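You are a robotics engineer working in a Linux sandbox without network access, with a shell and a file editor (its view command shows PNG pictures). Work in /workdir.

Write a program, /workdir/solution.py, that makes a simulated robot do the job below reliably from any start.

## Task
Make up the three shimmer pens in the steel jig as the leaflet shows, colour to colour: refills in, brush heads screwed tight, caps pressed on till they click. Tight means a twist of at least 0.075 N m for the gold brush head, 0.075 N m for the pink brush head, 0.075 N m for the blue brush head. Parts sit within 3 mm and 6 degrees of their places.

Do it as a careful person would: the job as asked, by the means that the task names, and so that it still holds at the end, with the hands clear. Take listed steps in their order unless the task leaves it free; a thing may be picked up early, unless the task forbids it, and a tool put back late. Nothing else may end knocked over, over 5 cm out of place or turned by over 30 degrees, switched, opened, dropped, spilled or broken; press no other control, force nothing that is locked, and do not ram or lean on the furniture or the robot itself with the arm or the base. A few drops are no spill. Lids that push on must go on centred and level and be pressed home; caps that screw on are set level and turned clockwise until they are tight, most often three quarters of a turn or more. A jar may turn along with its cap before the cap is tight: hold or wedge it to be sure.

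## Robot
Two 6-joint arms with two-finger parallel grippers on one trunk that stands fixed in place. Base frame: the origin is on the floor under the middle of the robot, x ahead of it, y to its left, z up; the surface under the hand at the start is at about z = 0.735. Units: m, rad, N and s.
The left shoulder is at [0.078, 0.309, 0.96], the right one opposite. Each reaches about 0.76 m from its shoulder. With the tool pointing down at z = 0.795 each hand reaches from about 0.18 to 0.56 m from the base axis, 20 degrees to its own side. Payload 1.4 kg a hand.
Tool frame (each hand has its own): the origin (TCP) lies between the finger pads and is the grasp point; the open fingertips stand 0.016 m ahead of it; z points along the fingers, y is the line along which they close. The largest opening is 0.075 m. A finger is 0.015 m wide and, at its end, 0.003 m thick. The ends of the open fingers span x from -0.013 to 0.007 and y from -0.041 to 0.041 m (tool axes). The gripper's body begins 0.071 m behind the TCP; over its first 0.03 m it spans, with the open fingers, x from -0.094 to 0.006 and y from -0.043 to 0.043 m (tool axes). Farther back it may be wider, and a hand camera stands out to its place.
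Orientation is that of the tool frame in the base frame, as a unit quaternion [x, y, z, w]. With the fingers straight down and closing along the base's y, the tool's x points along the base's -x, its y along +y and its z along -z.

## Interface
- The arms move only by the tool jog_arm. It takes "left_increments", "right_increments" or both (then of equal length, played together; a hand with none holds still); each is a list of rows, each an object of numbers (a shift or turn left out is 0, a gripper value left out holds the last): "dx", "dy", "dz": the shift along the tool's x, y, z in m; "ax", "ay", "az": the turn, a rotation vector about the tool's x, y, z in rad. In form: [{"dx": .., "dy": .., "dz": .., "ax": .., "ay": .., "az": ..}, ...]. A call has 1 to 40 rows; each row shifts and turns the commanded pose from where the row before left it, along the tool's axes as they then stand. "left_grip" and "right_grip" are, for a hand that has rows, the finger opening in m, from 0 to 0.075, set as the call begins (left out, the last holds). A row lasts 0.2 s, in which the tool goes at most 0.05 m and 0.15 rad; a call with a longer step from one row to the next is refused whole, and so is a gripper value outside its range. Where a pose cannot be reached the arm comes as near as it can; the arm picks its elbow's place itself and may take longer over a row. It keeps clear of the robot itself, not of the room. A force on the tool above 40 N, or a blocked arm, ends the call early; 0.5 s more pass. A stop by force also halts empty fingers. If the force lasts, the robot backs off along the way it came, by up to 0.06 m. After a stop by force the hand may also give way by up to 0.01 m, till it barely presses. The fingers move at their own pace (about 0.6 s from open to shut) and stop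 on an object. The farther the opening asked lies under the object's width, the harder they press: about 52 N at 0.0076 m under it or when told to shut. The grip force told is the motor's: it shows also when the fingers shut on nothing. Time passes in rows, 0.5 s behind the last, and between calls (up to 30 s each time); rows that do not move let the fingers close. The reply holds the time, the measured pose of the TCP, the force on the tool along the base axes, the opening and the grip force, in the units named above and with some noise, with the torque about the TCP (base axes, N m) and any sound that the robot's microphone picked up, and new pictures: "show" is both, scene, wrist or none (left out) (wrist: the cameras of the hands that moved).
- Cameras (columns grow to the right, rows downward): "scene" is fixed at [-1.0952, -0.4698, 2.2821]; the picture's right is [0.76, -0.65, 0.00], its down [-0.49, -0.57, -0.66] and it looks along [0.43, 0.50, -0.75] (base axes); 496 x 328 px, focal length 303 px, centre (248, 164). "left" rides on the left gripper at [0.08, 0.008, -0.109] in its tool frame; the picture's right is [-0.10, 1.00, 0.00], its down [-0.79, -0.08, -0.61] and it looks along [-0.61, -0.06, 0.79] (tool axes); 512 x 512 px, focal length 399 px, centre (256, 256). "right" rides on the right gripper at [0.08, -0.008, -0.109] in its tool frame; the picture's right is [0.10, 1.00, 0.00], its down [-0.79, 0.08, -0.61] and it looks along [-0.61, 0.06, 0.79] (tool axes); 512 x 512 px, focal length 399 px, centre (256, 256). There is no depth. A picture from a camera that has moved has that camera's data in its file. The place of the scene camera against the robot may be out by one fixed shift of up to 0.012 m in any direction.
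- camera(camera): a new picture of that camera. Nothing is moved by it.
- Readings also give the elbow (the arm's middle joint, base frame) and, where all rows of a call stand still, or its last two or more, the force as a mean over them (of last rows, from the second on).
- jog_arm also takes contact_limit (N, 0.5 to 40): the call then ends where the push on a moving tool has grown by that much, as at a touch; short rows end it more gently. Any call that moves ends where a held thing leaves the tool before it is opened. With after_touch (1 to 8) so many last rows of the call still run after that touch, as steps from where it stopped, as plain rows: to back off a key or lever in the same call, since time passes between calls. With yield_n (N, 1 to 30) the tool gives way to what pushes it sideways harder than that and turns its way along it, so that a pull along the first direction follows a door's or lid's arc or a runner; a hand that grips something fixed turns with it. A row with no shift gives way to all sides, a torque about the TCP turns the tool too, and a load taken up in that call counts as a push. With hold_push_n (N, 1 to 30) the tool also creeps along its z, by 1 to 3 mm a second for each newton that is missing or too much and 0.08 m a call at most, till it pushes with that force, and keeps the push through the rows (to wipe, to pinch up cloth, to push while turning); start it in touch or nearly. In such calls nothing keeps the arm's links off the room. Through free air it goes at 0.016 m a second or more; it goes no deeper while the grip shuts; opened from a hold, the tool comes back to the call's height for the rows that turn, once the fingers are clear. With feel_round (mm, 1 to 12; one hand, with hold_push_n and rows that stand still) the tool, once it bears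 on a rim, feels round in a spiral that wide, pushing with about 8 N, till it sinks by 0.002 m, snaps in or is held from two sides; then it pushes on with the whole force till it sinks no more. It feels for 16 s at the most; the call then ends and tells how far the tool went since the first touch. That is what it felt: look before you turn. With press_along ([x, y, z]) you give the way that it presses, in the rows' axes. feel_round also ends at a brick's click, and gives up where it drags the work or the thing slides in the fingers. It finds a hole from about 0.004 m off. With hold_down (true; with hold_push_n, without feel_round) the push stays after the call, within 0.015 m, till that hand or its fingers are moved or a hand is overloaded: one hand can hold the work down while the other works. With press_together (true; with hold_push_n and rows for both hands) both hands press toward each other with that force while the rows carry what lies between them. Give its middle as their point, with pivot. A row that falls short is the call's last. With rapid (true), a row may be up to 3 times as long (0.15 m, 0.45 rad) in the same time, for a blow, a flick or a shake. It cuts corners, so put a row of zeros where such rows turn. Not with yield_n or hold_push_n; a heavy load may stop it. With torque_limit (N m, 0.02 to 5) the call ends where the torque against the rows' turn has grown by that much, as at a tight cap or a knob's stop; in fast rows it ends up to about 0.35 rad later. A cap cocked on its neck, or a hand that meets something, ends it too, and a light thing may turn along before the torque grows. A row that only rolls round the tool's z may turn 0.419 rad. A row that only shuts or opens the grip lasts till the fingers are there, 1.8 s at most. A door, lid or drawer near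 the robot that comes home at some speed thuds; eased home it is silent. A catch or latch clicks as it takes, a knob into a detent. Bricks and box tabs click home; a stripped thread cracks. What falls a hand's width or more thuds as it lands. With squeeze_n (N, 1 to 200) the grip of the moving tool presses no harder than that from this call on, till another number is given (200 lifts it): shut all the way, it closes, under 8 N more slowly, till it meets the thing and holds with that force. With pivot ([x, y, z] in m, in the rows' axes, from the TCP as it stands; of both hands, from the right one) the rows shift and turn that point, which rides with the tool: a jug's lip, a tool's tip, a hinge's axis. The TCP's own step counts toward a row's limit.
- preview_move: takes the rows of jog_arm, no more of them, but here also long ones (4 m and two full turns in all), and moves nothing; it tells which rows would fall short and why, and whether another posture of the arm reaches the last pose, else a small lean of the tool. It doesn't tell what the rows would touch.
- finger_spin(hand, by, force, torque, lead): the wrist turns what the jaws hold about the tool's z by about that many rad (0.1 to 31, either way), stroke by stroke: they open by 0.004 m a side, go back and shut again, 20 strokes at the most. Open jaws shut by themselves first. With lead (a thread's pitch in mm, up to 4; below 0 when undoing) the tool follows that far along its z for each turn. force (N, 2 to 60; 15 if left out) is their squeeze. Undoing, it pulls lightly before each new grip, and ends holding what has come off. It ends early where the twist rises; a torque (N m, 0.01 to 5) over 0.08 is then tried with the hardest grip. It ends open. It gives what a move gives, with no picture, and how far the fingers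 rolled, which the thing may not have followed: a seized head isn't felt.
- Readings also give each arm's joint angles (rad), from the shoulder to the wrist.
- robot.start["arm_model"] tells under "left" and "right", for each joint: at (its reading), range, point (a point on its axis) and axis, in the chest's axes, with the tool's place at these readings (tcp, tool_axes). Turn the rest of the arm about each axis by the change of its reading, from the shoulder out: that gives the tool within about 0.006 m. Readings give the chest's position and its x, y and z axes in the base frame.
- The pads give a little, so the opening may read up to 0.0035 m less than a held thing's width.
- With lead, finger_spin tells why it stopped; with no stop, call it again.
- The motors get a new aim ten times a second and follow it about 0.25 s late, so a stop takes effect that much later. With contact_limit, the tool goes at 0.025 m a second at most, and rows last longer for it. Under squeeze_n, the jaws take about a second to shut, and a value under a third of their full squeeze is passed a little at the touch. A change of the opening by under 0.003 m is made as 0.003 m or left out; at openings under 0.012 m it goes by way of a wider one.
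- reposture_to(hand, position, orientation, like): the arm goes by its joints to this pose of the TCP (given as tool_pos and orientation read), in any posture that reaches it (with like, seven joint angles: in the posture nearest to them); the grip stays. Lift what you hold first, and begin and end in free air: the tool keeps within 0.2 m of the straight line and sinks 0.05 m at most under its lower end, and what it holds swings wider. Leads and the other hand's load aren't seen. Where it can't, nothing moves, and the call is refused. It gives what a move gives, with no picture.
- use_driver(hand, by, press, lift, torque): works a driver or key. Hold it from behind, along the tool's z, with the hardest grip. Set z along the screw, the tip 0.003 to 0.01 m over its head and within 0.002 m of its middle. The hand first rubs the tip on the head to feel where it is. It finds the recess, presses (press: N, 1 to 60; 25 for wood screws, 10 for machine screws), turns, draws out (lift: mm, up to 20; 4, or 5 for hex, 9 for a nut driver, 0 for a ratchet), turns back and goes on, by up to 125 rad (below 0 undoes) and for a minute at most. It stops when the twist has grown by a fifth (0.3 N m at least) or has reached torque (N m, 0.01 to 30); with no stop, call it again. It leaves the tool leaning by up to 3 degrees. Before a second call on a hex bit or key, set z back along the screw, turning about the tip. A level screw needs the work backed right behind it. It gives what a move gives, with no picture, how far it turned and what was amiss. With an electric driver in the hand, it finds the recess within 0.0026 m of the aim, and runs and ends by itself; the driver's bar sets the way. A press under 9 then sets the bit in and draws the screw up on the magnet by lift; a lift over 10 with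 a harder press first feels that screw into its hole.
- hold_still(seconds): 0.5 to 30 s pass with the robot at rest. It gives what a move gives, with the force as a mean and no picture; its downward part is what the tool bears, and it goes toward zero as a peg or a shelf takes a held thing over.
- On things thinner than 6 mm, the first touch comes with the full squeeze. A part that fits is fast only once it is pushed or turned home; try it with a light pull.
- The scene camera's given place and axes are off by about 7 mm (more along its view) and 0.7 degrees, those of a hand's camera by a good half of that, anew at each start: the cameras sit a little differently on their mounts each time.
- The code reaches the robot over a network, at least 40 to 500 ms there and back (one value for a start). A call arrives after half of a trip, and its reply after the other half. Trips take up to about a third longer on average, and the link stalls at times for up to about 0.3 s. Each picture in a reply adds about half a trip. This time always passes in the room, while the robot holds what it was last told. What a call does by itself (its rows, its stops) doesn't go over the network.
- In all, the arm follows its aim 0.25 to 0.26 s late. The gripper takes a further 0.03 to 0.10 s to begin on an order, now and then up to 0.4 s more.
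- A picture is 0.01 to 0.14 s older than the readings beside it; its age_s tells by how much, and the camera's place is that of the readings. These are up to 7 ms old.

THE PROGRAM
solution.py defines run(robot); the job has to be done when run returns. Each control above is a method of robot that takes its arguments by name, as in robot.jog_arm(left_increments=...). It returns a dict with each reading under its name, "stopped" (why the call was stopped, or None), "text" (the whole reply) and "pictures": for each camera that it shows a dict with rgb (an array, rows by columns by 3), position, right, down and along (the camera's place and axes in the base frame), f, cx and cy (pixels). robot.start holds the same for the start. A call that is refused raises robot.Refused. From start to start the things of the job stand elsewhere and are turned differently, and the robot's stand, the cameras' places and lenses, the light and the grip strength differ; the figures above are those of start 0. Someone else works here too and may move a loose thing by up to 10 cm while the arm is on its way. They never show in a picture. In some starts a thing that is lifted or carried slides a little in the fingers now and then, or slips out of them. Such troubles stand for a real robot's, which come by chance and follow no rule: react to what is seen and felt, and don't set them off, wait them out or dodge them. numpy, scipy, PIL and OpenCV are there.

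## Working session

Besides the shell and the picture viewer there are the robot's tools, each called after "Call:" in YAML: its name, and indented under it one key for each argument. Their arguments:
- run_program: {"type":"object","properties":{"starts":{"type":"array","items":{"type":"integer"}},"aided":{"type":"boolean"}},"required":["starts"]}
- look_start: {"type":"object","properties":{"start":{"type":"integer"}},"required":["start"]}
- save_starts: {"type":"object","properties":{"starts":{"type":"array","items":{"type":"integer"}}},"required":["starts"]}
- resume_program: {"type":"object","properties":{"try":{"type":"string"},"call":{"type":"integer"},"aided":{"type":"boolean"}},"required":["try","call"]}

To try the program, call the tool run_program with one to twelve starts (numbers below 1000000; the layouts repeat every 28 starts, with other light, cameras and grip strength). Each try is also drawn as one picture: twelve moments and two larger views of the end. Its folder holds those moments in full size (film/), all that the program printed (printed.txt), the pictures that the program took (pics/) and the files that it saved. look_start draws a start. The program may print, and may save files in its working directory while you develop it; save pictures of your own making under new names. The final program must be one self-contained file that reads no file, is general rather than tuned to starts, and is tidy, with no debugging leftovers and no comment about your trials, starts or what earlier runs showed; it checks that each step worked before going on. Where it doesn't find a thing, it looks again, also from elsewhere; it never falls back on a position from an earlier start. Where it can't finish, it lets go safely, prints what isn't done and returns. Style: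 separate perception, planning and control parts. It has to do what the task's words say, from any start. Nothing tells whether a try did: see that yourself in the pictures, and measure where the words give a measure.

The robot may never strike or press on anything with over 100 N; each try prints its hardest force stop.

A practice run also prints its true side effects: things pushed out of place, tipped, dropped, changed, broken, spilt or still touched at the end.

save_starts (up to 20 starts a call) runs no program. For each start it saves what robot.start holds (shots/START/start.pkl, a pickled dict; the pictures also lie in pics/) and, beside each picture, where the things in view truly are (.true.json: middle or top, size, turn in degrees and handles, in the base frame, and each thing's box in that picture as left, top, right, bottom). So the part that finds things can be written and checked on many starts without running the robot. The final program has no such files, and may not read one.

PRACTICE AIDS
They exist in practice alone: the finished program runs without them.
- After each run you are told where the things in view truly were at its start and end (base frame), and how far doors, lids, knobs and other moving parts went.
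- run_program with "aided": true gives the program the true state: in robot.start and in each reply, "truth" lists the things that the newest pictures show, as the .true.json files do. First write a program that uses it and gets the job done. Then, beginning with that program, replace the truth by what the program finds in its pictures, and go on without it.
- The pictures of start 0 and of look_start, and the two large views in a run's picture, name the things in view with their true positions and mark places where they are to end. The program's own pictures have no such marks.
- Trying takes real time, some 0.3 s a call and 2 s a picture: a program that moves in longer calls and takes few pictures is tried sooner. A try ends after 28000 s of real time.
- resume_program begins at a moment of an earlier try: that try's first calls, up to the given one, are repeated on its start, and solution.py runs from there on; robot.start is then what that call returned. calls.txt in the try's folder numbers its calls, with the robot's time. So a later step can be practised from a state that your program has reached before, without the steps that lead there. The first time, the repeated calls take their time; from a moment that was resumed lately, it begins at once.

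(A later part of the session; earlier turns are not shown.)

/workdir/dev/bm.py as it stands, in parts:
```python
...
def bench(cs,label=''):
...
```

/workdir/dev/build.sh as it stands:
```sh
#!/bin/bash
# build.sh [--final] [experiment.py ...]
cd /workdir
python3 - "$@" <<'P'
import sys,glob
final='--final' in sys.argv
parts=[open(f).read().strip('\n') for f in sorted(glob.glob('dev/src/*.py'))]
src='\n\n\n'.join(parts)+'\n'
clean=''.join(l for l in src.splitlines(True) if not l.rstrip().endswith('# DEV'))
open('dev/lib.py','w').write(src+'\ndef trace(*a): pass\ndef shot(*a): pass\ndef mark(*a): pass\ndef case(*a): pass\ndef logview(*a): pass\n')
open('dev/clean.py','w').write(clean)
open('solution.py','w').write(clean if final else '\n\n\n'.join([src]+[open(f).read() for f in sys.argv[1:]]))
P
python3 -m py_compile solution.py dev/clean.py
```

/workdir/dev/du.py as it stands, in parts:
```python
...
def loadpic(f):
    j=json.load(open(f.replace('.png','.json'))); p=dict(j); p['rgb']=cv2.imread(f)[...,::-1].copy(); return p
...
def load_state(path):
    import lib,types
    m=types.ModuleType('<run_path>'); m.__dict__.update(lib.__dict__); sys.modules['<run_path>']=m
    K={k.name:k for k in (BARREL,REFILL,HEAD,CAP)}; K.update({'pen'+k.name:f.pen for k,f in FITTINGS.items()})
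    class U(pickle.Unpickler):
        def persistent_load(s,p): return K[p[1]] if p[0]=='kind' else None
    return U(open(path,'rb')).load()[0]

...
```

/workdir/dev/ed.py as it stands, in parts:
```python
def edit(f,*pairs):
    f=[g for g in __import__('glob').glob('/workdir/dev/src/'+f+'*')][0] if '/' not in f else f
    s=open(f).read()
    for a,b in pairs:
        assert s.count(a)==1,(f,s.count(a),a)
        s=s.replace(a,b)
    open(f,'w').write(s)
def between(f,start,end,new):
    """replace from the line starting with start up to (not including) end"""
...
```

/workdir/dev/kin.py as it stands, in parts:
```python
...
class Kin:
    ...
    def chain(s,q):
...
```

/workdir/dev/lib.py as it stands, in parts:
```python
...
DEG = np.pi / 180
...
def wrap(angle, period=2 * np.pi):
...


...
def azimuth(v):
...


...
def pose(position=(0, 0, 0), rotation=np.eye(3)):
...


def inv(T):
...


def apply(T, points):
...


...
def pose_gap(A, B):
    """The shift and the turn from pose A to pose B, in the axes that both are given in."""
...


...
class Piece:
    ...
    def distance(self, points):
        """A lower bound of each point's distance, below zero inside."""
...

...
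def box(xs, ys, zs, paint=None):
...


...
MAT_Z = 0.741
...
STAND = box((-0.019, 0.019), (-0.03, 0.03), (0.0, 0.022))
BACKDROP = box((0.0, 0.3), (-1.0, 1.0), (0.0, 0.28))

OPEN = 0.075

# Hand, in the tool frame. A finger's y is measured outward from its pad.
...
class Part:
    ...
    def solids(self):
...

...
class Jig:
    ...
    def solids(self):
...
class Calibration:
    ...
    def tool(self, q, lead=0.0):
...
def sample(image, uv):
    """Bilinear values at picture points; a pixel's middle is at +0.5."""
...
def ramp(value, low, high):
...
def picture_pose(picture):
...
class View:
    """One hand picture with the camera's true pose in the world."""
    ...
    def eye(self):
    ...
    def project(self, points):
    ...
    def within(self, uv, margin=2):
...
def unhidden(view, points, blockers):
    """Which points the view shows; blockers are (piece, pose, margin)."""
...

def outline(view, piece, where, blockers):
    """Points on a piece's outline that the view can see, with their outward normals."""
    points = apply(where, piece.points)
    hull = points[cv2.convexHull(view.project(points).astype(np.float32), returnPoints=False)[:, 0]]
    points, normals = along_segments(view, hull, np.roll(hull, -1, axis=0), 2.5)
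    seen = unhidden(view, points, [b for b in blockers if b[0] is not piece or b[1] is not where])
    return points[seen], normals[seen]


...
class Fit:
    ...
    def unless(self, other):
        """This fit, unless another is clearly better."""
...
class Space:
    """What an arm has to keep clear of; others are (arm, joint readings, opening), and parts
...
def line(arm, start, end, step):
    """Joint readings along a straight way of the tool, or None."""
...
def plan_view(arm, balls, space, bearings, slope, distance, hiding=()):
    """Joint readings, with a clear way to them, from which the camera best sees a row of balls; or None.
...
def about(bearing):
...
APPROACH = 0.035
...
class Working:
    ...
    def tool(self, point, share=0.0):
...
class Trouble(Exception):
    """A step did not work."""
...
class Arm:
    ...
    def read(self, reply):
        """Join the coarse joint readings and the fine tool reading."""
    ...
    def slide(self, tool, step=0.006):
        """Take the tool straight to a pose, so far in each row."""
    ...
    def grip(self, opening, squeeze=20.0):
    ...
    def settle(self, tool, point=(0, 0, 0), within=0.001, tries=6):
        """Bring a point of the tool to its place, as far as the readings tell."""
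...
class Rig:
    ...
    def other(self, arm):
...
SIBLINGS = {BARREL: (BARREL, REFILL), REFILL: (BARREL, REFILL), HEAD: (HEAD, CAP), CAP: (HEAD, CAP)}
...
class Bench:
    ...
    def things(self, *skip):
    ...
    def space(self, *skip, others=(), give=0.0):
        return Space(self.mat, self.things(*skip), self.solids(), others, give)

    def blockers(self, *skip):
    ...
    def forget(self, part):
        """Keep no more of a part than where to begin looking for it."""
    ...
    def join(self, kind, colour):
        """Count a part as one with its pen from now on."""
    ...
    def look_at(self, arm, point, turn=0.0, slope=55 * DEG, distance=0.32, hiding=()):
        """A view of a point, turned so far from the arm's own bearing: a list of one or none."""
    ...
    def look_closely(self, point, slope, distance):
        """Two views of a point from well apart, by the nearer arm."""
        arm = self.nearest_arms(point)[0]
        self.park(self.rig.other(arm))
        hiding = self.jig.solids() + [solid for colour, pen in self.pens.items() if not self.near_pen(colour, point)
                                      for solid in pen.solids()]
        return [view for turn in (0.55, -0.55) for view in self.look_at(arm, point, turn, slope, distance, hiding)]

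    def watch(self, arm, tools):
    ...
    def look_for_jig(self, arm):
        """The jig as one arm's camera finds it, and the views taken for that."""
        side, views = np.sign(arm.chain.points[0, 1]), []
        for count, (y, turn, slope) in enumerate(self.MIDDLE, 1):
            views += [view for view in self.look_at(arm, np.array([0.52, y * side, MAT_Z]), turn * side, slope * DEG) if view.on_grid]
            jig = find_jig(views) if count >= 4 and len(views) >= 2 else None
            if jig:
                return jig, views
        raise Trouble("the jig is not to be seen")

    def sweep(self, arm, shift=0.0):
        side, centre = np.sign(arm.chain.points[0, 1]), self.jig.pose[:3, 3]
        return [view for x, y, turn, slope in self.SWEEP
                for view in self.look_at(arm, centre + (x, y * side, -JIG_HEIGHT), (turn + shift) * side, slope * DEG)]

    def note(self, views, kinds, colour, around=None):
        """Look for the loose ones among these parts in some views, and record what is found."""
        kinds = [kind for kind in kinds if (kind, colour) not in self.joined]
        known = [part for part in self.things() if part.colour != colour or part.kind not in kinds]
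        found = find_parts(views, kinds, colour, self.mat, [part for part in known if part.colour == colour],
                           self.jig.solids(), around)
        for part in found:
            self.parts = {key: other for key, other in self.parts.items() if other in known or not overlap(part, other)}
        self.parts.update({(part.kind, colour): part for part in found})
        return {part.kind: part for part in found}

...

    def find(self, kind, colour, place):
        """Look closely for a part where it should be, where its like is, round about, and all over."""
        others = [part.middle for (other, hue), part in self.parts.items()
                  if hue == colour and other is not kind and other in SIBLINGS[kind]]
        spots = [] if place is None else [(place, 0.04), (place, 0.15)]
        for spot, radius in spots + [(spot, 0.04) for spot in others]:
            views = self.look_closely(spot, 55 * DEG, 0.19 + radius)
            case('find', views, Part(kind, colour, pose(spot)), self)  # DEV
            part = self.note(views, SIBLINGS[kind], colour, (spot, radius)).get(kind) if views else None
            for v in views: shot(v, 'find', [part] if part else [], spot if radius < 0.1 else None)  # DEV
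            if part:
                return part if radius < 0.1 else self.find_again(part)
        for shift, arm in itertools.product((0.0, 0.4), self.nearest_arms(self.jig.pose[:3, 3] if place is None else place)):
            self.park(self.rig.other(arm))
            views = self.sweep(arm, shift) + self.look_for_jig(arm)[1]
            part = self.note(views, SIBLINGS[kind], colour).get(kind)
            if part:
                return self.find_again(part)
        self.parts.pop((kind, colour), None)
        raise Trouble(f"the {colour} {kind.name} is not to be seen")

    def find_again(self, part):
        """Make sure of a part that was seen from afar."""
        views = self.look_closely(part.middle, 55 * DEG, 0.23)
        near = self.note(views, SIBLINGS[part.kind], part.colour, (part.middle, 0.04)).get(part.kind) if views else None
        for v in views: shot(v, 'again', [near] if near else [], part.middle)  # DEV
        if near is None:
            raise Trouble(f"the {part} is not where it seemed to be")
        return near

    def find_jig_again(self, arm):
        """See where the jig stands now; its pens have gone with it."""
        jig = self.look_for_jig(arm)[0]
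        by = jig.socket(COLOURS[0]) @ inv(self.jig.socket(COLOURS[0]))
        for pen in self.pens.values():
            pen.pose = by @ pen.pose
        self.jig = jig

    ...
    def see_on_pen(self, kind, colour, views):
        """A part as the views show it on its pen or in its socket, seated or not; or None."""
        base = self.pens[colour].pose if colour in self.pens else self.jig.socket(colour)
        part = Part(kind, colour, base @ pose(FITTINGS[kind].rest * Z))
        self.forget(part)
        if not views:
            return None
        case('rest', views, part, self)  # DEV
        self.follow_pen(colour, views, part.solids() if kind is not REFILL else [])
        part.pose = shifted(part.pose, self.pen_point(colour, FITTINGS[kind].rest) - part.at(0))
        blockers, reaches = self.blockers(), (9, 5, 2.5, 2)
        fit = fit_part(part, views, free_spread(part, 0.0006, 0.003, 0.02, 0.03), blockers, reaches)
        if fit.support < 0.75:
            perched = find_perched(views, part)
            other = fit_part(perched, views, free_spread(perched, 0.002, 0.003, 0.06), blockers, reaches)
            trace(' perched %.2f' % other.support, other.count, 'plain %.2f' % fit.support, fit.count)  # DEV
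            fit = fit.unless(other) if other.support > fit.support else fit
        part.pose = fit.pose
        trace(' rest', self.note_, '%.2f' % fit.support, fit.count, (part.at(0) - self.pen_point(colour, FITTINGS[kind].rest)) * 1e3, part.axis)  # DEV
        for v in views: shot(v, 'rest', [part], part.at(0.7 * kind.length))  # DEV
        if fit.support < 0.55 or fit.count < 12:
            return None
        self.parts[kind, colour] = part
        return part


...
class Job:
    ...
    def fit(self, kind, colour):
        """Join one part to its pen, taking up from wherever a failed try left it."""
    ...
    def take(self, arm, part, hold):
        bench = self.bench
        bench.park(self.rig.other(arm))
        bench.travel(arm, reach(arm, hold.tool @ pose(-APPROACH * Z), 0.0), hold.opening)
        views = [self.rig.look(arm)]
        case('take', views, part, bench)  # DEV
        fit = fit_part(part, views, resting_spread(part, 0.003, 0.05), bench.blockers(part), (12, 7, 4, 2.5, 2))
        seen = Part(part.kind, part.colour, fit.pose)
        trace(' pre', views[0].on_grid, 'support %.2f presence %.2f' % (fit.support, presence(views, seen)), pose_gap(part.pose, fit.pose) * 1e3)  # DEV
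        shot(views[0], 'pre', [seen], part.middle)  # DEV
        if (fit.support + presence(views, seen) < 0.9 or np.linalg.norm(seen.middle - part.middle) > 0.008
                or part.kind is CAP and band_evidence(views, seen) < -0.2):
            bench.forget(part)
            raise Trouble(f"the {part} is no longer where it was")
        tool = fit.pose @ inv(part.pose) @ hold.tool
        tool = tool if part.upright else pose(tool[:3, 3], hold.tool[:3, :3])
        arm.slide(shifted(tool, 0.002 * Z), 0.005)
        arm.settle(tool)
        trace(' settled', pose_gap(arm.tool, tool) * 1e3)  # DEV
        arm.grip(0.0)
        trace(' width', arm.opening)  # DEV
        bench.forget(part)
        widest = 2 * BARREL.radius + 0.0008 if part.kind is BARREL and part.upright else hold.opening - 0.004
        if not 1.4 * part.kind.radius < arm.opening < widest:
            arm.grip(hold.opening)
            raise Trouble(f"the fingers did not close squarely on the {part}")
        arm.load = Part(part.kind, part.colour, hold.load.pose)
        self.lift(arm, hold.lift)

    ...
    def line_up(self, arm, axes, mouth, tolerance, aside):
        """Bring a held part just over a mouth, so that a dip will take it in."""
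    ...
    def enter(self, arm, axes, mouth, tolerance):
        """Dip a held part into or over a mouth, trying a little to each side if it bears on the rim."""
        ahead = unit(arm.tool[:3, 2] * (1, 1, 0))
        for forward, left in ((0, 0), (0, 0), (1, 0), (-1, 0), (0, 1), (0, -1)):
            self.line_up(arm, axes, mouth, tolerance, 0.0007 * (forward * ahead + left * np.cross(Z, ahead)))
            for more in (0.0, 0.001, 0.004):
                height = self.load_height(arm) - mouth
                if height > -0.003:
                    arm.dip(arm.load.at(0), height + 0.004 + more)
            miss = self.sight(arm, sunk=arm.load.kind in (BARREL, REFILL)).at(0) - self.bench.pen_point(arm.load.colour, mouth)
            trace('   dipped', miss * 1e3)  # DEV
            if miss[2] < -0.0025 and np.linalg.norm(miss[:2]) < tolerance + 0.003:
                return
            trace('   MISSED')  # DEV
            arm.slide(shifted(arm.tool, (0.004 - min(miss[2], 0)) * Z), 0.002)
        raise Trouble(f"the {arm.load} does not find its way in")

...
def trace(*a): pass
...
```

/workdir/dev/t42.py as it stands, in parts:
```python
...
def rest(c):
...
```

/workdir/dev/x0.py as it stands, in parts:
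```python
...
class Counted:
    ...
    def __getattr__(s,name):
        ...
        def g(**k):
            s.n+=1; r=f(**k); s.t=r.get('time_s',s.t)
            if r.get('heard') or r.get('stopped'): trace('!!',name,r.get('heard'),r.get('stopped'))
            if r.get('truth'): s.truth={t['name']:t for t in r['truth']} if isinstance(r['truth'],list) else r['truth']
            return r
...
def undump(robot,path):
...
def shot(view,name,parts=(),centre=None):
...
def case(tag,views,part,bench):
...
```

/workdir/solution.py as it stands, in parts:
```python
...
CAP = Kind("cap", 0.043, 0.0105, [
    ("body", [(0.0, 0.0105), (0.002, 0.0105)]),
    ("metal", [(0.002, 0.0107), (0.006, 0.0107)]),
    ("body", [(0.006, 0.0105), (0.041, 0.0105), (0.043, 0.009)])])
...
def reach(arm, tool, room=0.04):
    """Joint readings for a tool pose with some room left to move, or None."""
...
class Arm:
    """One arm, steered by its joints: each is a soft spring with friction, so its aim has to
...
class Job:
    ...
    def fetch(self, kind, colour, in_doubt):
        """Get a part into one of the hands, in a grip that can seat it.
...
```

```bash
cd /workdir; awk '$1>=660 && $1<=730' runs/033_start55/trace.txt | cut -c1-200; awk '$1>=925 && $1<=1010' runs/033_start55/trace.txt | grep -v "sight pen"| cut -c1-140; cat dev/t46.py; grep -B3 MISSED runs/03[23]_start*/trace.txt | grep dipped | sed 's/runs.0//; s/.trace.txt-//' | cut -c1-80
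```

```text
 660  989  settled [ 0.36  0.41  0.45 -3.24  0.56  2.66]
 661  991  width 0.0207
 671 1011   sight pen ['0.93', '0.73/148 dinf[ 0.43 -0.95  0.43]', '0.93/125 d0.35[-0.07 -0.19  0.92]'] part 0.81 188 [  0.37   0.21   1.36  17.67 -43.21  65.42]
 678 1019   sight pen ['0.95', '0.77/187 dinf[-0.27  0.8  -0.77]', '0.93/124 d0.35[-0.05 -0.13  0.62]'] part 0.81 183 [-0.03  0.04  0.09  2.33 -0.66 -0.05]
 678 1019    gap [ 0.3  -1.12  0.39 -0.   -0.   -0.  ] height 1.6
 682 1022   sight pen ['0.94', '0.87/181 dinf[-0.11  0.01  0.28]', '0.89/102 d0.35[ 0.03 -0.13  0.78]'] part 0.79 178 [ 0.01 -0.06  0.08 -2.69  1.86  0.05]
 682 1022    dipped [-1.46  0.05 -7.29]
 691 1030   sight pen ['0.94', '0.90/190 dinf[ 0.43 -0.78 -0.4 ]', '0.89/102 d0.36[ 0.   -0.13  0.74]'] part 0.82 182 [ 0.1  -0.   -0.   -0.98 -0.64  0.01]
 691 1030    gap [-0.31  0.44 -0.    0.   -0.   -0.  ] height 3.3
 694 1032   sight pen ['0.91', '0.93/197 dinf[-0.66  1.22  0.11]', '0.86/96 d0.36[ 0.01 -0.12  0.67]'] part 0.86 190 [-0.13 -0.03 -0.03  1.71 -1.24 -0.02]
 694 1032    gap [ 0.22 -0.91 -0.   -0.   -0.   -0.  ] height 3.3
 697 1034   sight pen ['0.94', '0.84/179 dinf[ 0.22 -1.04  0.96]', '0.90/101 d0.36[ 0.05 -0.13  0.82]'] part 0.82 183 [ 0.23  0.16 -0.4  -1.2   3.97  0.01]
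 697 1034    gap [ 0.28 -0.48 -0.    0.   -0.   -0.  ] height 3.8
 700 1036   sight pen ['0.92', '0.89/189 dinf[ 0.52 -0.7  -0.91]', '0.90/103 d0.35[ 0.03 -0.13  0.79]'] part 0.83 185 [ 0.08  0.01  0.48  0.84 -1.82 -0.01]
 700 1036    gap [ 0.01 -0.21 -0.    0.   -0.   -0.  ] height 3.4
 708 1044   sight pen ['0.94', '0.99/194 dinf[ 0.15 -0.27 -0.17]', '0.95/93 d0.35[-0.11 -0.14  0.53]'] part 0.84 182 [-0.21 -0.09 -0.23 -0.93  2.29  0.01]
 708 1044    dipped [-0.28  0.01 -1.38]
 708 1044    MISSED
 717 1053   sight pen ['0.89', '0.86/185 dinf[-0.51  1.21 -0.45]', '0.89/98 d0.33[-0.08  0.03 -0.34]'] part 0.85 185 [-0.06 -0.01 -0.22  0.66 -1.23 -0.01]
 717 1053    gap [-2.6  -2.56 -0.   -0.   -0.   -0.22] height 2.3
 721 1056   sight pen ['0.95', '0.89/188 dinf[ 0.27 -1.3   1.18]', '0.95/96 d0.35[ 0.    0.02 -0.11]'] part 0.83 184 [ 0.23  0.13 -0.2  -0.13  1.44  0.01]
 721 1056    gap [ 0.03  0.02 -0.02 -0.   -0.   -0.  ] height 2.8
 729 1063   sight pen ['0.93', '0.99/193 dinf[ 1.29 -2.33 -0.77]', '0.90/86 d0.35[-0.05 -0.05  0.19]'] part 0.84 182 [ 0.37  0.14  0.33  0.04 -1.25 -0.02]
 729 1063    dipped [-0.42 -0.18 -1.54]
 729 1063    MISSED
 925 1253    dipped [ 0.58  0.53 -1.13]
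 925 1253    MISSED
 937 1265    gap [-0.57  0.39  3.16  0.   -0.   -0.  ] height -1.2
 945 1272    gap [ 1.22 -2.66 -0.    0.   -0.   -0.36] height 2.8
 951 1277    gap [ 0.04  0.09 -0.    0.   -0.   -0.  ] height 3.3
 959 1285    dipped [ 0.95  0.2  -0.88]
 959 1285    MISSED
 966 1292    gap [-1.86 -1.   -0.   -0.   -0.    0.  ] height 3.6
 969 1294    gap [ 1.55  1.27  3.44  0.   -3.91  0.  ] height -1.4
 974 1297    gap [-1.7   1.45  0.7  -0.    0.    0.  ] height 1.3
 977 1299    gap [-0.9  -0.16  0.8  -0.    0.   -0.  ] height 1.2
 980 1301    gap [ 0.05 -0.38  0.44  0.   -0.   -0.  ] height 1.6
 988 1309    dipped [-0.75  0.04 -1.37]
 988 1309    MISSED
 997 1317    gap [-0.67 -2.36 -0.54 -0.   -0.   -0.  ] height 5.0
1000 1319    gap [-0.6  -1.67 -0.   -0.   -0.   -0.  ] height 3.7
1003 1321    gap [-0.22 -1.14 -0.   -0.   -0.   -0.  ] height 3.6
1006 1322    gap [-0.22 -0.85 -0.    0.   -0.   -0.  ] height 3.5
1009 1324    gap [-0.6   0.01 -0.    0.   -0.   -0.  ] height 3.1
# t46.py RUN CALL... : crops of sight cases with model overlay (part red, pen/jig rim cyan)
from du import *
run=sys.argv[1]; calls=list(map(int,sys.argv[2:])); tiles=[]
for c in cases(run,('sight','search','rest','onpen','take')):
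    if c['call'] not in calls: continue
    views,part,b=unpack(c)
    try:
        if c['tag']!='take': b.follow_pen(part.colour,views,part.solids())
    except Trouble as t: print(t)
    print(c['call'],getattr(b,'note_',''))
    if c['tag'] in ('sight','search'):
        tool=views[0].camera@inv(views[0].meta['mount']); t0=views[0].meta['camera0']@inv(views[0].meta['mount'])
        part=part.moved(tool@inv(t0)); fit=fit_in_hand(part,views,tool,b.blockers()); part.pose=fit.pose; print('  part',fit.support,fit.count,'axis',part.axis*1e3,'spin',wrap(azimuth(part.pose[:3,0])-azimuth(b.jig.pose[:3,0]),np.pi/3)*1e3)
    pen=b.pens.get(part.colour)
    for v in views:
        centre=part.at(0.004) if c['tag']!='take' else part.middle
        sc=float(np.clip(np.linalg.norm(v.eye-centre)/0.045,2,6)); 
        for over in (0,1):
            im=draw(v,part.solids() if over else [],col=(0,0,255),scale=sc)
            if over and pen: draw(v,pen.solids(),col=(255,255,0),im=im,scale=sc)
            if over and not pen: cv2.polylines(im,[((v.project(apply(b.jig.pose,SOCKET_CORNERS+b.jig.sockets[part.colour]*Y))*sc-0.5)*8).astype('i4')],True,(255,255,0),1,cv2.LINE_AA,3)
            im=cv2.getRectSubPix(im,(380,380),tuple(map(float,v.project(centre)*sc)))
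            if v.camera[2,1]>0: im=im[::-1,::-1].copy()
            cv2.putText(im,'%d %s'%(c['call'],v.side),(4,20),0,0.6,(0,255,255),2); tiles.append(im)
while len(tiles)%4: tiles.append(0*tiles[0])
cv2.imwrite('/tmp/v.jpg',np.vstack([np.hstack(tiles[i:i+4]) for i in range(0,len(tiles),4)]))
32_start12 911 1428    dipped [-0.35  0.3  -1.51]
32_start15 127  192    dipped [-1.42  1.32 -1.77]
32_start17 249  315    dipped [-0.29 -0.04 -1.81]
32_start17 285  344    dipped [-0.27  0.22 -1.56]
32_start17 338  380    dipped [-0.58 -0.04 -2.01]
32_start17 354  396    dipped [-0.34 -0.11 -1.89]
32_start17 366  406    dipped [-0.25  0.33 -1.85]
32_start17 382  422    dipped [-0.51 -0.16 -1.03]
32_start18 510  664    dipped [-0.48 -0.05 -1.4 ]
32_start18 760 1068    dipped [-0.3  -0.52  1.74]
32_start19 875 1356    dipped [-0.48 -0.15 -2.37]
32_start19 901 1375    dipped [-0.49 -0.3  -1.54]
32_start4 893 1278    dipped [ 0.66 -0.29 -0.73]
32_start4 940 1313    dipped [-0.52 -0.34 -1.3 ]
32_start4 973 1338    dipped [ 0.83  0.32 -0.22]
32_start41010 1366    dipped [ 0.41  0.45 -1.68]
33_start29 669  943    dipped [-0.66 -0.36 -1.32]
33_start42 152  188    dipped [ 0.32 -0.54 -2.33]
33_start42 244  287    dipped [-0.07 -0.22 -1.78]
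33_start42 538  681    dipped [-0.02  0.37 -1.28]
33_start421220 1863    dipped [-0.51 -0.02 -2.46]
33_start48 473  594    dipped [-0.11 -0.02 -1.49]
33_start48 528  631    dipped [-0.21 -0.41 -1.25]
33_start52 729 1176    dipped [-0.33 -0.29 -1.83]
33_start53 713 1163    dipped [-0.25 -0.51 -1.33]
33_start53 763 1207    dipped [ 0.68 -0.03 -1.31]
33_start53 813 1251    dipped [ 1.51  0.46 -1.41]
33_start54 705 1235    dipped [-0.76 -0.76 -1.14]
33_start54 956 1724    dipped [-0.59  0.29 -2.26]
33_start55 708 1044    dipped [-0.28  0.01 -1.38]
33_start55 729 1063    dipped [-0.42 -0.18 -1.54]
33_start55 768 1098    dipped [ 0.19  0.17 -2.32]
33_start55 788 1117    dipped [-0.72 -0.87 -1.3 ]
33_start55 827 1152    dipped [-0.48  0.3  -1.44]
33_start55 863 1185    dipped [-0.11 -0.6  -1.62]
33_start55 907 1237    dipped [ 1.27  0.08 -0.98]
33_start55 925 1253    dipped [ 0.58  0.53 -1.13]
33_start55 959 1285    dipped [ 0.95  0.2  -0.88]
33_start55 988 1309    dipped [-0.75  0.04 -1.37]
33_start551023 1336    dipped [-0.27  0.72 -1.21]
```

```bash
cd /workdir/dev; cat > t50.py <<'E'
import glob,re,sys,numpy as np
np.set_printoptions(precision=2,suppress=True,linewidth=170)
rows={}
for f in sorted(sum([glob.glob(f'/workdir/runs/{r}_start*/trace.txt') for r in sys.argv[1:]],[])):
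    L=open(f).read().split('\n'); kind=None; n=0
    for i,l in enumerate(L):
        m=re.search(r'direct \w+ (barrel|refill|brush head|cap) (left|right)',l)
        if m: kind,side,n=m.group(1),m.group(2),0
        if 'TROUBLE' in l: n=0
        if ' gap [' in l: g=[float(x) for x in l.split('[')[1].split(']')[0].split()]
        if 'dipped' in l:
            v=[float(x) for x in l.split('[')[1].split(']')[0].split()]; ok='MISSED' not in L[i+1]
            rows.setdefault((kind,side,n,ok),[]).append(v+g[:2]); n+=ok
for k in sorted(rows):
    a=np.array(rows[k]); print(k,len(a),'mean',a.mean(0),'sd',a.std(0),'z',np.percentile(a[:,2],[0,10,50,90,100]))
E
python t50.py 032 033
```

```text
('barrel', 'left', 0, False) 9 mean [-0.38  0.08 -1.78  0.3  -0.11] sd [0.44 0.5  0.33 0.5  0.33] z [-2.33 -2.07 -1.81 -1.45 -1.03]
('barrel', 'left', 0, True) 65 mean [-0.33  0.17 -5.22  0.12 -0.04] sd [0.21 0.19 1.61 0.25 0.26] z [-10.02  -6.93  -5.07  -3.34  -2.65]
('brush head', 'right', 0, True) 63 mean [-1.15 -0.85 -6.22  0.09  0.07] sd [0.66 0.58 1.43 0.46 0.54] z [-9.89 -8.17 -6.09 -4.48 -3.15]
('brush head', 'right', 1, False) 30 mean [-0.05 -0.05 -1.29  0.09 -0.03] sd [0.61 0.39 0.71 0.3  0.21] z [-2.37 -1.87 -1.35 -0.86  1.74]
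('brush head', 'right', 1, True) 62 mean [ 0.02 -0.02 -4.29 -0.05 -0.07] sd [0.36 0.22 0.75 0.27 0.2 ] z [-7.52 -4.72 -4.07 -3.77 -3.61]
('cap', 'right', 0, True) 62 mean [-0.61 -0.89 -5.42 -0.08  0.34] sd [0.74 0.82 1.07 0.73 0.82] z [-7.94 -6.69 -5.44 -3.88 -3.27]
('cap', 'right', 1, False) 1 mean [-0.51 -0.02 -2.46  0.62 -0.58] sd [0. 0. 0. 0. 0.] z [-2.46 -2.46 -2.46 -2.46 -2.46]
('cap', 'right', 1, True) 62 mean [-0.61 -0.43 -5.18  0.09  0.05] sd [0.32 0.29 1.16 0.38 0.48] z [-8.16 -6.67 -5.11 -3.91 -2.72]
('refill', 'left', 0, True) 63 mean [-0.46  0.23 -6.11  0.04  0.01] sd [0.2  0.25 1.87 0.23 0.19] z [-11.95  -8.48  -5.69  -3.93  -3.26]
```

```bash
cd /workdir; ls runs/033_start50 | head -30; ls runs/033_start50/film; grep -n "options pink" runs/033_start50/trace.txt | head -8 | cut -c1-200; grep CHECKPOINT runs/033_start50/trace.txt
```

```text
calls.txt
cases.pkl
film
film.png
pics
printed.txt
snap0096_001.jpg
snap0113_002.jpg
snap0113_003.jpg
snap0137_004.jpg
snap0137_005.jpg
snap0144_006.jpg
snap0159_007.jpg
snap0159_008.jpg
snap0186_009.jpg
snap0186_010.jpg
snap0193_011.jpg
snap0208_012.jpg
snap0208_013.jpg
snap0229_014.jpg
snap0229_015.jpg
snap0236_016.jpg
snap0252_017.jpg
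snap0252_018.jpg
snap0274_019.jpg
snap0274_020.jpg
snap0281_021.jpg
snap0298_022.jpg
snap0298_023.jpg
snap0333_024.jpg
00_0s.png
01_77s.png
02_181s.png
03_357s.png
04_680s.png
05_930s.png
06_1145s.png
07_1570s.png
08_2145s.png
09_2635s.png
10_3075s.png
11_3456s.png
5:  92  100 options pink [[(0.85, [475.0, 95.0])], [(0.82, [575.0, 205.0])]]
8:  92  100 options pink [[(0.89, [405.0, -224.0])], [(0.78, [621.0, -313.0]), (0.55, [402.0, -218.0]), (0.5, [618.0, -304.0]), (0.42, [399.0, -212.0])]]
154: 620  895 options pink [[], []]
155: 628  906 options pink [[], []]
156: 636  916 options pink [[(0.47, [623.0, -301.0]), (0.46, [621.0, -321.0])], [(0.82, [625.0, -313.0]), (0.43, [623.0, -307.0])]]
157: 672  954 options pink [[(0.51, [623.0, -301.0]), (0.48, [624.0, -322.0])], [(0.81, [623.0, -314.0]), (0.48, [626.0, -314.0])]]
158: 711  999 options pink [[], []]
159: 750 1046 options pink [[(0.52, [620.0, -321.0]), (0.45, [627.0, -300.0])], [(0.72, [624.0, -313.0]), (0.52, [623.0, -314.0])]]
  92  100 CHECKPOINT survey wall 135 cpu 20
 137  171 CHECKPOINT rrel_blue wall 174 cpu 24
 186  231 CHECKPOINT rrel_pink wall 216 cpu 29
 229  286 CHECKPOINT rrel_gold wall 255 cpu 34
 274  347 CHECKPOINT fill_blue wall 295 cpu 39
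 333  419 CHECKPOINT fill_pink wall 347 cpu 44
 387  482 CHECKPOINT fill_gold wall 393 cpu 50
 612  883 CHECKPOINT head_gold wall 614 cpu 67
1445 1860 CHECKPOINT head_pink wall 1097 cpu 169
1613 2175 CHECKPOINT head_blue wall 1250 cpu 180
2430 3133 CHECKPOINT head_pink wall 1674 cpu 285
2539 3290 CHECKPOINT cap_gold wall 1744 cpu 296
2652 3449 CHECKPOINT cap_blue wall 1830 cpu 308
```

View /workdir/runs/033_start50/pics/000_scene.png

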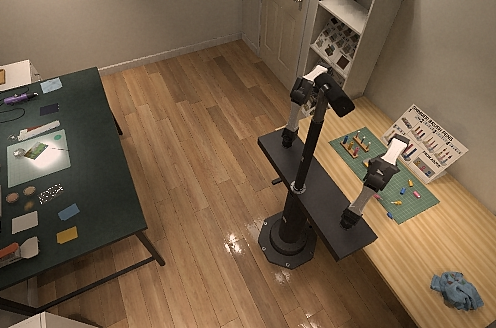

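```bash
cd /workdir/dev; cat > t51.py <<'E'
from du import *
p=loadpic('/workdir/runs/033_start50/pics/000_scene.png'); v=View(p,picture_pose(p))
xs=np.arange(0.9,-0.1,-0.002); ys=np.arange(0.8,-1.0,-0.002)
P=np.dstack([*np.meshgrid(xs,ys,indexing='ij'),np.full((len(xs),len(ys)),0.735)])
im=np.clip(sample(v.rgb,v.project(P)),0,255).astype('u1')[...,::-1].copy()
for x in np.arange(0,0.85,0.1): cv2.putText(im,'%.1f'%x,(2,int((0.9-x)/0.002)),0,0.4,(0,255,255),1); cv2.line(im,(25,int((0.9-x)/0.002)),(900,int((0.9-x)/0.002)),(0,255,255),1) if x<0.35 else 0
for y in np.arange(-0.8,0.8,0.2): cv2.putText(im,'%.1f'%y,(int((0.8-y)/0.002),495),0,0.4,(0,255,255),1)
cv2.imwrite('/tmp/v.jpg',im)
job=load_state('/workdir/runs/033_start50/state_fill_gold.pkl'); b=job.bench
import time
class Rec(Exception): pass
for arm in job.rig.arms: arm.q=np.r_[0.1 * np.sign(arm.chain.points[0, 1]), 0.1, 1.6, 1.2, arm.chain.rest[4], 0.0]
arm=job.rig.right; other=job.rig.left
for x in (0.22,0.27,0.33,0.4,0.5,0.6,0.68):
    row=[]
    for y in (0.0,-0.15,-0.3,-0.45,-0.6):
        pt=np.array([x,y,0.745]); s=''
        for turn in (0.55,-0.55):
            balls=np.array([np.r_[pt + rise * Z, 0.012] for rise in (-0.006, 0.006)]); t=time.time()
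            q=plan_view(arm,balls,b.space(others=[(other,other.q,other.opening)]),about(azimuth(pt-arm.chain.points[0])+turn),55*DEG,0.23)
            if q is None: s+='  ---------- '
            else:
                cam=arm.calibration.tool(q)@arm.mount; d=pt-cam[:3,3]; s+=' %4.0f/%2.0f/%.2f'%(wrap(azimuth(cam[:3,0])+np.pi/2,2*np.pi)/DEG,np.arctan2(-d[2],np.linalg.norm(d[:2]))/DEG,np.linalg.norm(d))
        row.append(s)
    print(x,' |'.join(row))
E
OMP_NUM_THREADS=1 python t51.py
```

```text
0.22   -81/55/0.23 -144/55/0.23 | -100/55/0.23 -163/55/0.23 | -143/55/0.23  154/55/0.23 |  174/55/0.23  111/55/0.23 |  155/55/0.23   92/55/0.23
0.27   -88/55/0.23 -151/55/0.23 | -108/55/0.23 -171/55/0.23 | -143/55/0.23  154/55/0.23 | -179/55/0.23  118/55/0.23 |  162/55/0.23   99/55/0.23
0.33   -95/55/0.23 -158/55/0.23 | -114/55/0.23 -177/55/0.23 | -143/55/0.23  154/55/0.23 | -172/55/0.23  125/55/0.23 |  169/55/0.23  106/55/0.23
0.4  -102/55/0.23 -165/55/0.23 | -119/55/0.23  178/55/0.23 | -143/55/0.23  154/55/0.23 | -167/55/0.23  130/55/0.23 |  175/55/0.23  112/55/0.23
0.5  -109/55/0.26 -172/55/0.23 | -124/55/0.23  173/55/0.26 | -143/55/0.23  154/55/0.23 | -162/55/0.23  135/55/0.23 | -178/55/0.23  119/55/0.23
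0.6  -115/45/0.23 -178/45/0.23 | -128/55/0.23  169/55/0.23 | -143/55/0.23  154/55/0.23 | -159/55/0.23  138/55/0.23 | -173/45/0.23  124/45/0.23
0.68  -133/37/0.26 -166/37/0.23 | -130/37/0.23  167/37/0.23 | -144/37/0.23  153/37/0.23 | -157/37/0.23  139/37/0.23 |  175/37/0.23  142/37/0.23
```

View /tmp/v.jpg

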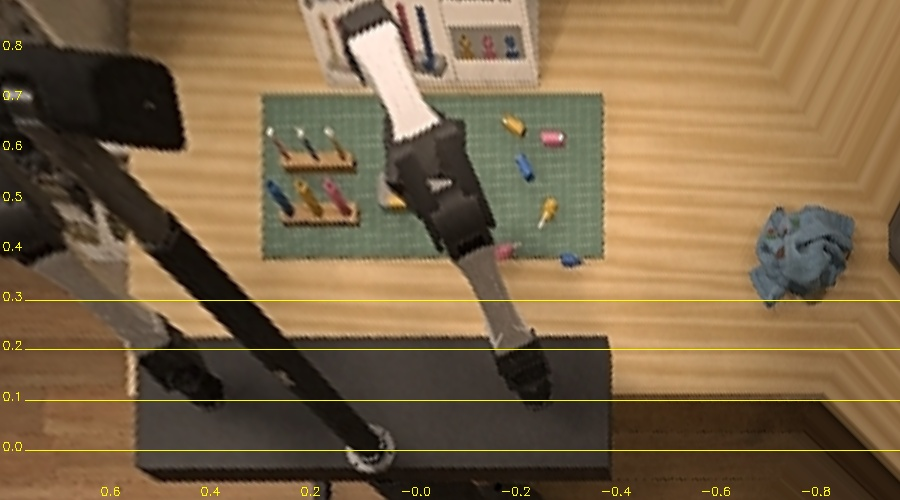

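```bash
cd /workdir/dev; cat > /tmp/e.py <<'E'
from ed import *
edit('02',("BACKDROP = box((0.0, 0.3), (-1.0, 1.0), (0.0, 0.28))\n",
"""BACKDROP = box((0.0, 0.3), (-1.0, 1.0), (0.0, 0.28))
TRUNK = [box((-0.15, 0.135), (-0.48, 0.48), (0.7, 0.87))] + [box((0.0, 0.14), (y - 0.06, y + 0.06), (0.87, 1.08))
                                                             for y in (-0.309, 0.309)]
"""))
edit('08',("        return Space(self.mat, self.things(*skip), self.solids(), others, give)\n",
"""        trunk = [(piece, np.eye(4)) for piece in TRUNK]
        return Space(self.mat, self.things(*skip), self.solids() + trunk, others, give)
"""),
("""        return [view for turn in (0.55, -0.55) for view in self.look_at(arm, point, turn, slope, distance, hiding)]
""","""        slope += 30 * DEG * ramp(np.linalg.norm((point - arm.chain.points[0])[:2]), 0.3, 0.15)
        return [view for turn in (0.55, -0.55) for view in self.look_at(arm, point, turn, slope, distance, hiding)]
"""),
("def sweep(self, arm, shift=0.0):","def sweep(self, arm):"),
("(turn + shift) * side","turn * side"))
between('08',"    def find(self, kind, colour, place):","    def find_jig_again",'''    def find(self, kind, colour, place):
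        """Look for a part closely where it should be and where its like is, then all over the desk."""
        others = [part.middle for (other, hue), part in self.parts.items()
                  if hue == colour and other is not kind and other in SIBLINGS[kind]]
        for spot in itertools.chain([] if place is None else [place], others, self.glimpses(kind, colour, place)):
            views = self.look_closely(spot, 55 * DEG, 0.23)
            case('find', views, Part(kind, colour, pose(spot)), self)  # DEV
            part = self.note(views, SIBLINGS[kind], colour, (spot, 0.04)).get(kind)
            for v in views: shot(v, 'find', [part] if part else [], spot)  # DEV
            if part:
                return part
            self.parts.pop((kind, colour), None)
        raise Trouble(f"the {colour} {kind.name} is not to be seen")

    def glimpses(self, kind, colour, place):
        """View the desk bit by bit, outward from a place, and give each spot where a part seems to be."""
        middle = self.jig.pose[:3, 3]
        unseen = np.array(list(itertools.product(np.arange(0.2, self.mat.high[0], 0.03),
                                                 middle[1] + np.arange(-0.54, 0.55, 0.03), [MAT_Z + 0.012])))
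        unseen = unseen[[min(piece.distance(apply(inv(where), spot[None]))[0] for piece, where in self.solids()) > 0.005
                         for spot in unseen]]
        unseen = unseen[np.argsort(np.linalg.norm(unseen - (middle if place is None else place), axis=1))]
        while len(unseen):
            spot = unseen[np.linalg.norm(unseen - unseen[0], axis=1) < 0.1].mean(axis=0)
            views = self.look_closely(spot, 58 * DEG, 0.32)
            case('scan', views, Part(kind, colour, pose(spot)), self)  # DEV
            part = self.note(views, SIBLINGS[kind], colour, (spot, 0.25)).get(kind)
            trace('scan', spot * 1e3, len(unseen), [v.on_grid for v in views], part and part.middle * 1e3)  # DEV
            if part:
                yield part.middle
            left = np.linalg.norm(unseen - unseen[0], axis=1) > 0.035
            for view in views:
                left &= ~plainly_shown(view, unseen, self.jig.solids())
            unseen = unseen[left]

''')
edit('08',("""        known = [part for part in self.things() if part.colour != colour or part.kind not in kinds]
""","""        known = [part for part in self.things() if part.colour != colour or part.kind not in kinds]
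        if not views:
            return {}
"""))
edit('04',("def outline(view, piece, where, blockers):",'''def plainly_shown(view, points, solids):
    """Which points a view shows from near enough, and with room about them, to know a part there."""
    blockers = [(*solid, 0.0) for solid in solids] + [(*solid, 0.012) for solid in view.hands]
    return (unhidden(view, points, blockers) & view.within(view.project(points), 35)
            & (np.linalg.norm(points - view.eye, axis=1) < 0.42))


def outline(view, piece, where, blockers):'''))
edit('09',("""        arm.settle(tool)
        trace(' settled', pose_gap(arm.tool, tool) * 1e3)  # DEV
        arm.grip(0.0)
        trace(' width', arm.opening)  # DEV
        bench.forget(part)
""","""        trace(' slid', pose_gap(arm.tool, tool) * 1e3)  # DEV
        arm.settle(tool)
        trace(' settled', pose_gap(arm.tool, tool) * 1e3)  # DEV
        bench.forget(part)
        if np.linalg.norm(pose_gap(arm.tool, tool)[:3]) > 0.01:
            arm.slide(arm.tool @ pose(-APPROACH * Z))
            raise Trouble(f"the fingers did not get round the {part}")
        arm.grip(0.0)
        trace(' width', arm.opening)  # DEV
"""),
("""        for forward, left in ((0, 0), (0, 0), (1, 0), (-1, 0), (0, 1), (0, -1)):
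            self.line_up(arm, axes, mouth, tolerance, 0.0007 *""","""        for forward, left in ((0, 0), (0, 0), (1, 0), (-1, 0), (0, 0), (0, 1), (0, -1)):
            self.line_up(arm, axes, mouth, tolerance, 0.0004 *"""))
edit('08',("fit = fit.unless(other) if other.support > fit.support else fit","fit = fit.unless(other) if other.support > fit.support + 0.1 else fit"))
edit('/workdir/dev/x0.py',("            if r.get('truth'):","            if 'short' in r.get('text',''): trace('!!',name,[l for l in r['text'].split('\\n') if 'short' in l])\n            if r.get('truth'):"))
E
python /tmp/e.py; cd ..; dev/build.sh dev/x0.py; grep -n -B3 -A1 "TROUBLE refill" runs/033_start5[34]/trace.txt | cut -c1-230; grep -h -B4 -A3 "settled" runs/03[23]_start*/trace.txt | awk '/settled/{s=$0; gsub(/.*\[|\]/,"",s); split(s,a," "); if (a[1]^2+a[2]^2+a[3]^2>40) {print prev2; print prev; print $0; getline; print}} {prev2=prev; prev=$0}' | cut -c1-200
```

```text
runs/033_start53/trace.txt-82- 311  453   lowered, over release by -6.2
runs/033_start53/trace.txt-83- 316  458  perched 0.77 44 plain 0.73 37
runs/033_start53/trace.txt-84- 316  458  rest ['0.81', '0.82/92 d0.17[ 0.01 -0.01  0.02]', '0.76/78 d0.76[ 0.85 -0.08  2.38]'] 0.77 44 [3.67 3.29 0.13] [-0.05 -0.04  1.  ]
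runs/033_start53/trace.txt:85: 316  458 TROUBLE refill blue the blue refill does not sit in its place
runs/033_start53/trace.txt-86- 328  478  rest ['0.78', '0.81/88 d0.26[ 0.18 -0.03  0.28]', '0.78/85 d0.19[-0.04 -0.36  0.49]'] 0.98 49 [ 0.06  0.08 -0.19] [-0.01 -0.    1.  ]
--
runs/033_start54/trace.txt-89- 328  528   lowered, over release by -7.3
runs/033_start54/trace.txt-90- 333  534  perched 0.68 52 plain 0.63 43
runs/033_start54/trace.txt-91- 333  534  rest ['0.79', '0.81/94 d0.18[-0.2   0.12 -0.28]', '0.85/86 d0.77[ 0.98 -0.95 -1.58]'] 0.68 52 [-4.07  0.36  0.51] [0.01 0.02 1.  ]
runs/033_start54/trace.txt:92: 333  534 TROUBLE refill pink the pink refill does not sit in its place
runs/033_start54/trace.txt-93- 345  554  rest ['0.82', '0.81/88 d0.22[ 0.09 -0.06  0.15]', '0.82/89 d0.18[ 0.   -0.1   0.14]'] 0.93 43 [ 0.21 -0.15 -1.49] [ 0.01 -0.    1.  ]
1313 2141 relay pink cap right [ 588.57 -313.19  745.6 ] [ 0.93  0.36 -0.01] cost 0.10 lean 107 open 0.039 [ 423.5 -240.5  752. ]
1317 2149  pre True support 0.98 presence 0.69 [ 0.28  0.02  0.01 -0.13  0.34 -2.06]
1325 2160  settled [ -4.36  -0.29  -8.14 -18.2   18.05   2.46]
1326 2163  width 0.0202
1338 1958 relay blue cap right [ 631.59 -223.14  751.67] [-0.53 -0.85 -0.01] cost 0.59 lean -46 open 0.039 [ 396.  -268.   752.2]
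1342 1966  pre True support 0.69 presence 0.55 [  0.5    0.35  -0.01  -0.02   0.01 -15.81]
1350 1976  settled [ -2.88   1.69  -6.62 -12.09  21.27 -13.79]
1351 1978  width 0.0201
2577 3349 direct blue cap right [ 415.87 -306.59  751.05] [ 0.2   0.98 -0.02] cost 0.00 lean 59 open 0.039 
2581 3356  pre True support 0.91 presence 0.73 [-0.    0.19 -0.    0.08 -0.01 12.27]
2595 3376  settled [ -7.35   0.67  -4.86 -17.7   32.72  11.88]
2596 3379  width 0.0204
1083 1887 direct gold cap right [ 402.41 -308.45  751.56] [ 0.05  1.   -0.03] cost 0.00 lean 60 open 0.039 
1087 1896  pre True support 0.98 presence 0.46 [ 0.16  0.09 -0.01  0.11  0.02 22.22]
1101 1921  settled [ -7.92  -8.88 -11.08 -19.15  35.43 -14.65]
1102 1924 !! jog_arm None stopped in row 3 (right hand): the held thing left the tool; the commanded pose is now the measured one
 249  361 direct blue refill left [575.62 289.56 783.09] [-0.01  0.01  1.  ] cost 0.44 lean 24 open 0.026 
 256  376  pre True support 0.90 presence 0.95 [ 0.75  0.3  -0.05  7.19 -2.74  0.08]
 267  392  settled [  4.02  -2.48   5.64  -0.61 -18.59  -5.21]
 268  395  width 0.0089Traceback (most recent call last):
  File "/tmp/e.py", line 1, in <module>
    from ed import *
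ModuleNotFoundError: No module named 'ed'
```

```bash
cd /workdir/dev; PYTHONPATH=. python /tmp/e.py; cd ..; cat > dev/e50.py <<'E'
_settle=Arm.settle
def settle(self,tool,point=(0,0,0),within=0.001,tries=6):
    for _ in range(tries):
        trace('    q',self.q*1e3,'lead',(self.aim-self.q)*1e3,'gap',pose_gap(self.tool,tool)*1e3,'want',(reach(self,tool,0.0)-self.q)*1e3,'F',self.rig.reply[self.side+'_ft_force'],'j',self.rig.reply[self.side+'_joint angles'])
        _settle(self,tool,point,within,1)
Arm.settle=settle
def run(robot):
    job=undump(robot,'/workdir/runs/033_start52/state_head_blue.pkl')
    try:
        arm=job.fetch(CAP,'gold',False)
    except Trouble as t: trace('TROUBLE',t)
    trace(job.rig.reply['text'])
E
cat dev/x0.py dev/e50.py > dev/x1.py; dev/build.sh dev/x1.py; ls -la solution.py
```

```text
-rw-r--r-- 1 agent agent 126251 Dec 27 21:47 solution.py
```

Call:
resume_program:
  try: "033_start52"
  call: 1042

```text
start 52: the program ran to its end; ended at 1914 s after 57 calls; force stops 0; side effects: pen gold cap is still touched; picture: runs/034_start52/film.png
truly, at the start (base frame, m): gold pen barrel middle [0.47, 0.15, 0.783], turned -90.0 degrees; pink pen barrel middle [0.47, 0.095, 0.783], turned -90.0 degrees; blue pen barrel middle [0.47, 0.205, 0.783], turned -90.0 degrees; gold brush head middle [0.41, -0.28, 0.752], turned -155.0 degrees; gold pen cap middle [0.668, -0.289, 0.752], turned 119.0 degrees; pink brush head middle [0.501, -0.202, 0.752], turned -151.0 degrees; pink pen cap middle [0.611, -0.317, 0.752], turned 19.0 degrees; blue brush head middle [0.459, -0.464, 0.743], turned 92.0 degrees; blue pen cap middle [0.568, -0.201, 0.752], turned 22.0 degrees; steel pen jig middle [0.505, -0.07, 0.756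], turned -90.0 degrees; green project board middle [0.555, -0.07, 0.749], turned -90.0 degrees
truly, at the end (base frame, m): gold pen barrel middle [0.505, -0.01, 0.791], turned -153.0 degrees; blue pen barrel middle [0.504, -0.13, 0.791], turned -150.0 degrees; gold pen cap middle [0.414, -0.309, 0.776], turned -2.0 degrees; pink pen cap middle [0.613, -0.318, 0.752], turned -24.0 degrees; blue pen cap middle [0.57, -0.202, 0.752], turned -21.0 degrees; steel pen jig middle [0.505, -0.07, 0.756], turned -90.0 degrees; green project board middle [0.555, -0.07, 0.749], turned -90.0 degrees
```

```bash
cd /workdir; cat runs/034_start52/trace.txt | cut -c1-330 | tail -32
```

```text
1084 1889 options gold [[(0.84, [402.0, -309.0]), (0.48, [400.0, -302.0])]]
1084 1889 direct gold cap right [ 401.91 -309.09  751.86] [ 0.04  1.   -0.01] cost 0.00 lean 59 open 0.039 
1088 1897  pre True support 0.96 presence 0.45 [ 0.14  0.04 -0.01  0.08  0.01  8.57]
1090 1901  slid [ 0.36 -4.02 -4.22 -8.94 -0.32 -5.15]
1090 1901     q [  327.05   845.38  1757.39   746.72  2047.24 -1151.42] lead [-2.24 -2.23 -1.98  4.07  5.52 -0.32] gap [ 0.36 -4.02 -4.22 -8.94 -0.32 -5.15] want [ -6.36  14.94  -1.17 -11.9    9.21  -1.25] F [-0.7, -0.7, -0.3] j [0.326, 0.845, 0.0, 1.758, 0.747, 2.047, -1.152]
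1091 1902     q [  322.54   852.78  1757.66   747.11  2047.44 -1157.33] lead [  4.5  -10.28  -3.1    1.96   4.42   5.91] gap [  1.64  -0.44  -1.91  -6.55 -11.32  -2.04] want [ -1.86   7.53  -1.45 -12.29   9.01   4.66] F [-0.8, -1.7, -0.9] j [0.323, 0.853, 0.0, 1.758, 0.747, 2.047, -1.157]
1092 1904     q [  322.09   854.67  1757.69   744.83  2046.91 -1164.02] lead [ 0.45 -4.75 -2.9   4.68  5.14  6.68] gap [  1.32  -1.    -1.11  -7.33 -14.69  -9.11] want [ -1.41   5.65  -1.48 -10.01   9.54  11.34] F [2.2, 0.7, -1.2] j [0.323, 0.855, 0.0, 1.758, 0.745, 2.047, -1.164]
1093 1905     q [  321.27   856.47  1757.33   744.69  2050.02 -1173.01] lead [ 0.82 -4.67 -2.51  2.53  1.5   9.  ] gap [  0.92  -0.16  -0.93  -4.26 -19.86 -16.42] want [-0.58  3.84 -1.12 -9.87  6.42 20.34] F [-1.9, -0.4, -0.6] j [0.321, 0.857, 0.0, 1.758, 0.745, 2.051, -1.173]
1094 1906     q [  321.87   856.59  1757.14   744.    2052.49 -1172.51] lead [-0.61 -2.98 -2.69  3.09  2.16 -0.5 ] gap [  0.65  -0.65  -1.15  -2.13 -17.62 -17.69] want [-1.19  3.72 -0.93 -9.18  3.95 19.84] F [1.1, 0.2, -0.9] j [0.321, 0.857, 0.0, 1.758, 0.745, 2.053, -1.173]
1095 1907     q [  321.2    856.88  1757.2    737.03  2056.26 -1173.47] lead [ 0.68 -3.15 -2.94  9.36  0.88  0.95] gap [ -0.81   0.06  -1.06  -0.79 -10.78 -17.52] want [-0.51  3.43 -0.99 -2.21  0.18 20.79] F [0.5, 0.9, -1.8] j [0.321, 0.857, 0.0, 1.758, 0.738, 2.056, -1.173]
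1096 1908  settled [  1.21   0.83   0.86   2.25 -13.12  -8.64]
1097 1911  width 0.0205
1099 1914 time_s: 1914.0
left_tool_pos: [0.3707, 0.269, 1.0068]
left_orientation: [0.051, 0.991, -0.004, 0.121]
left_ft_force: [0.9, 1.2, 0.2]
left_ft_torque: [0.03, 0.0, 0.01]
left_gripper_width: 0.0746
left_gripper_force: 0.0
left_joint angles: [0.103, 0.101, 0.0, 1.599, 1.199, 1.576, 0.0]
left_elbow: [0.1059, 0.2951, 1.2229]
right_tool_pos: [0.4116, -0.303, 0.779]
right_orientation: [-0.672, 0.693, -0.173, -0.197]
right_ft_force: [0.8, 0.7, -0.2]
right_ft_torque: [0.05, 0.01, 0.0]
right_gripper_width: 0.0205
right_gripper_force: 20.8
right_joint angles: [0.319, 0.801, 0.0, 1.756, 0.808, 2.056, -1.164]
right_elbow: [0.259, -0.2341, 1.144]
right joints allow a turn about the tool's z of: [3.316, -0.873]
chest position: [0.0001, 0.0001, 0.96]
chest axes: [[1.0, 0.0, 0.0], [0.0, 1.0, 0.0], [0.0, 0.0, 1.0]]
```

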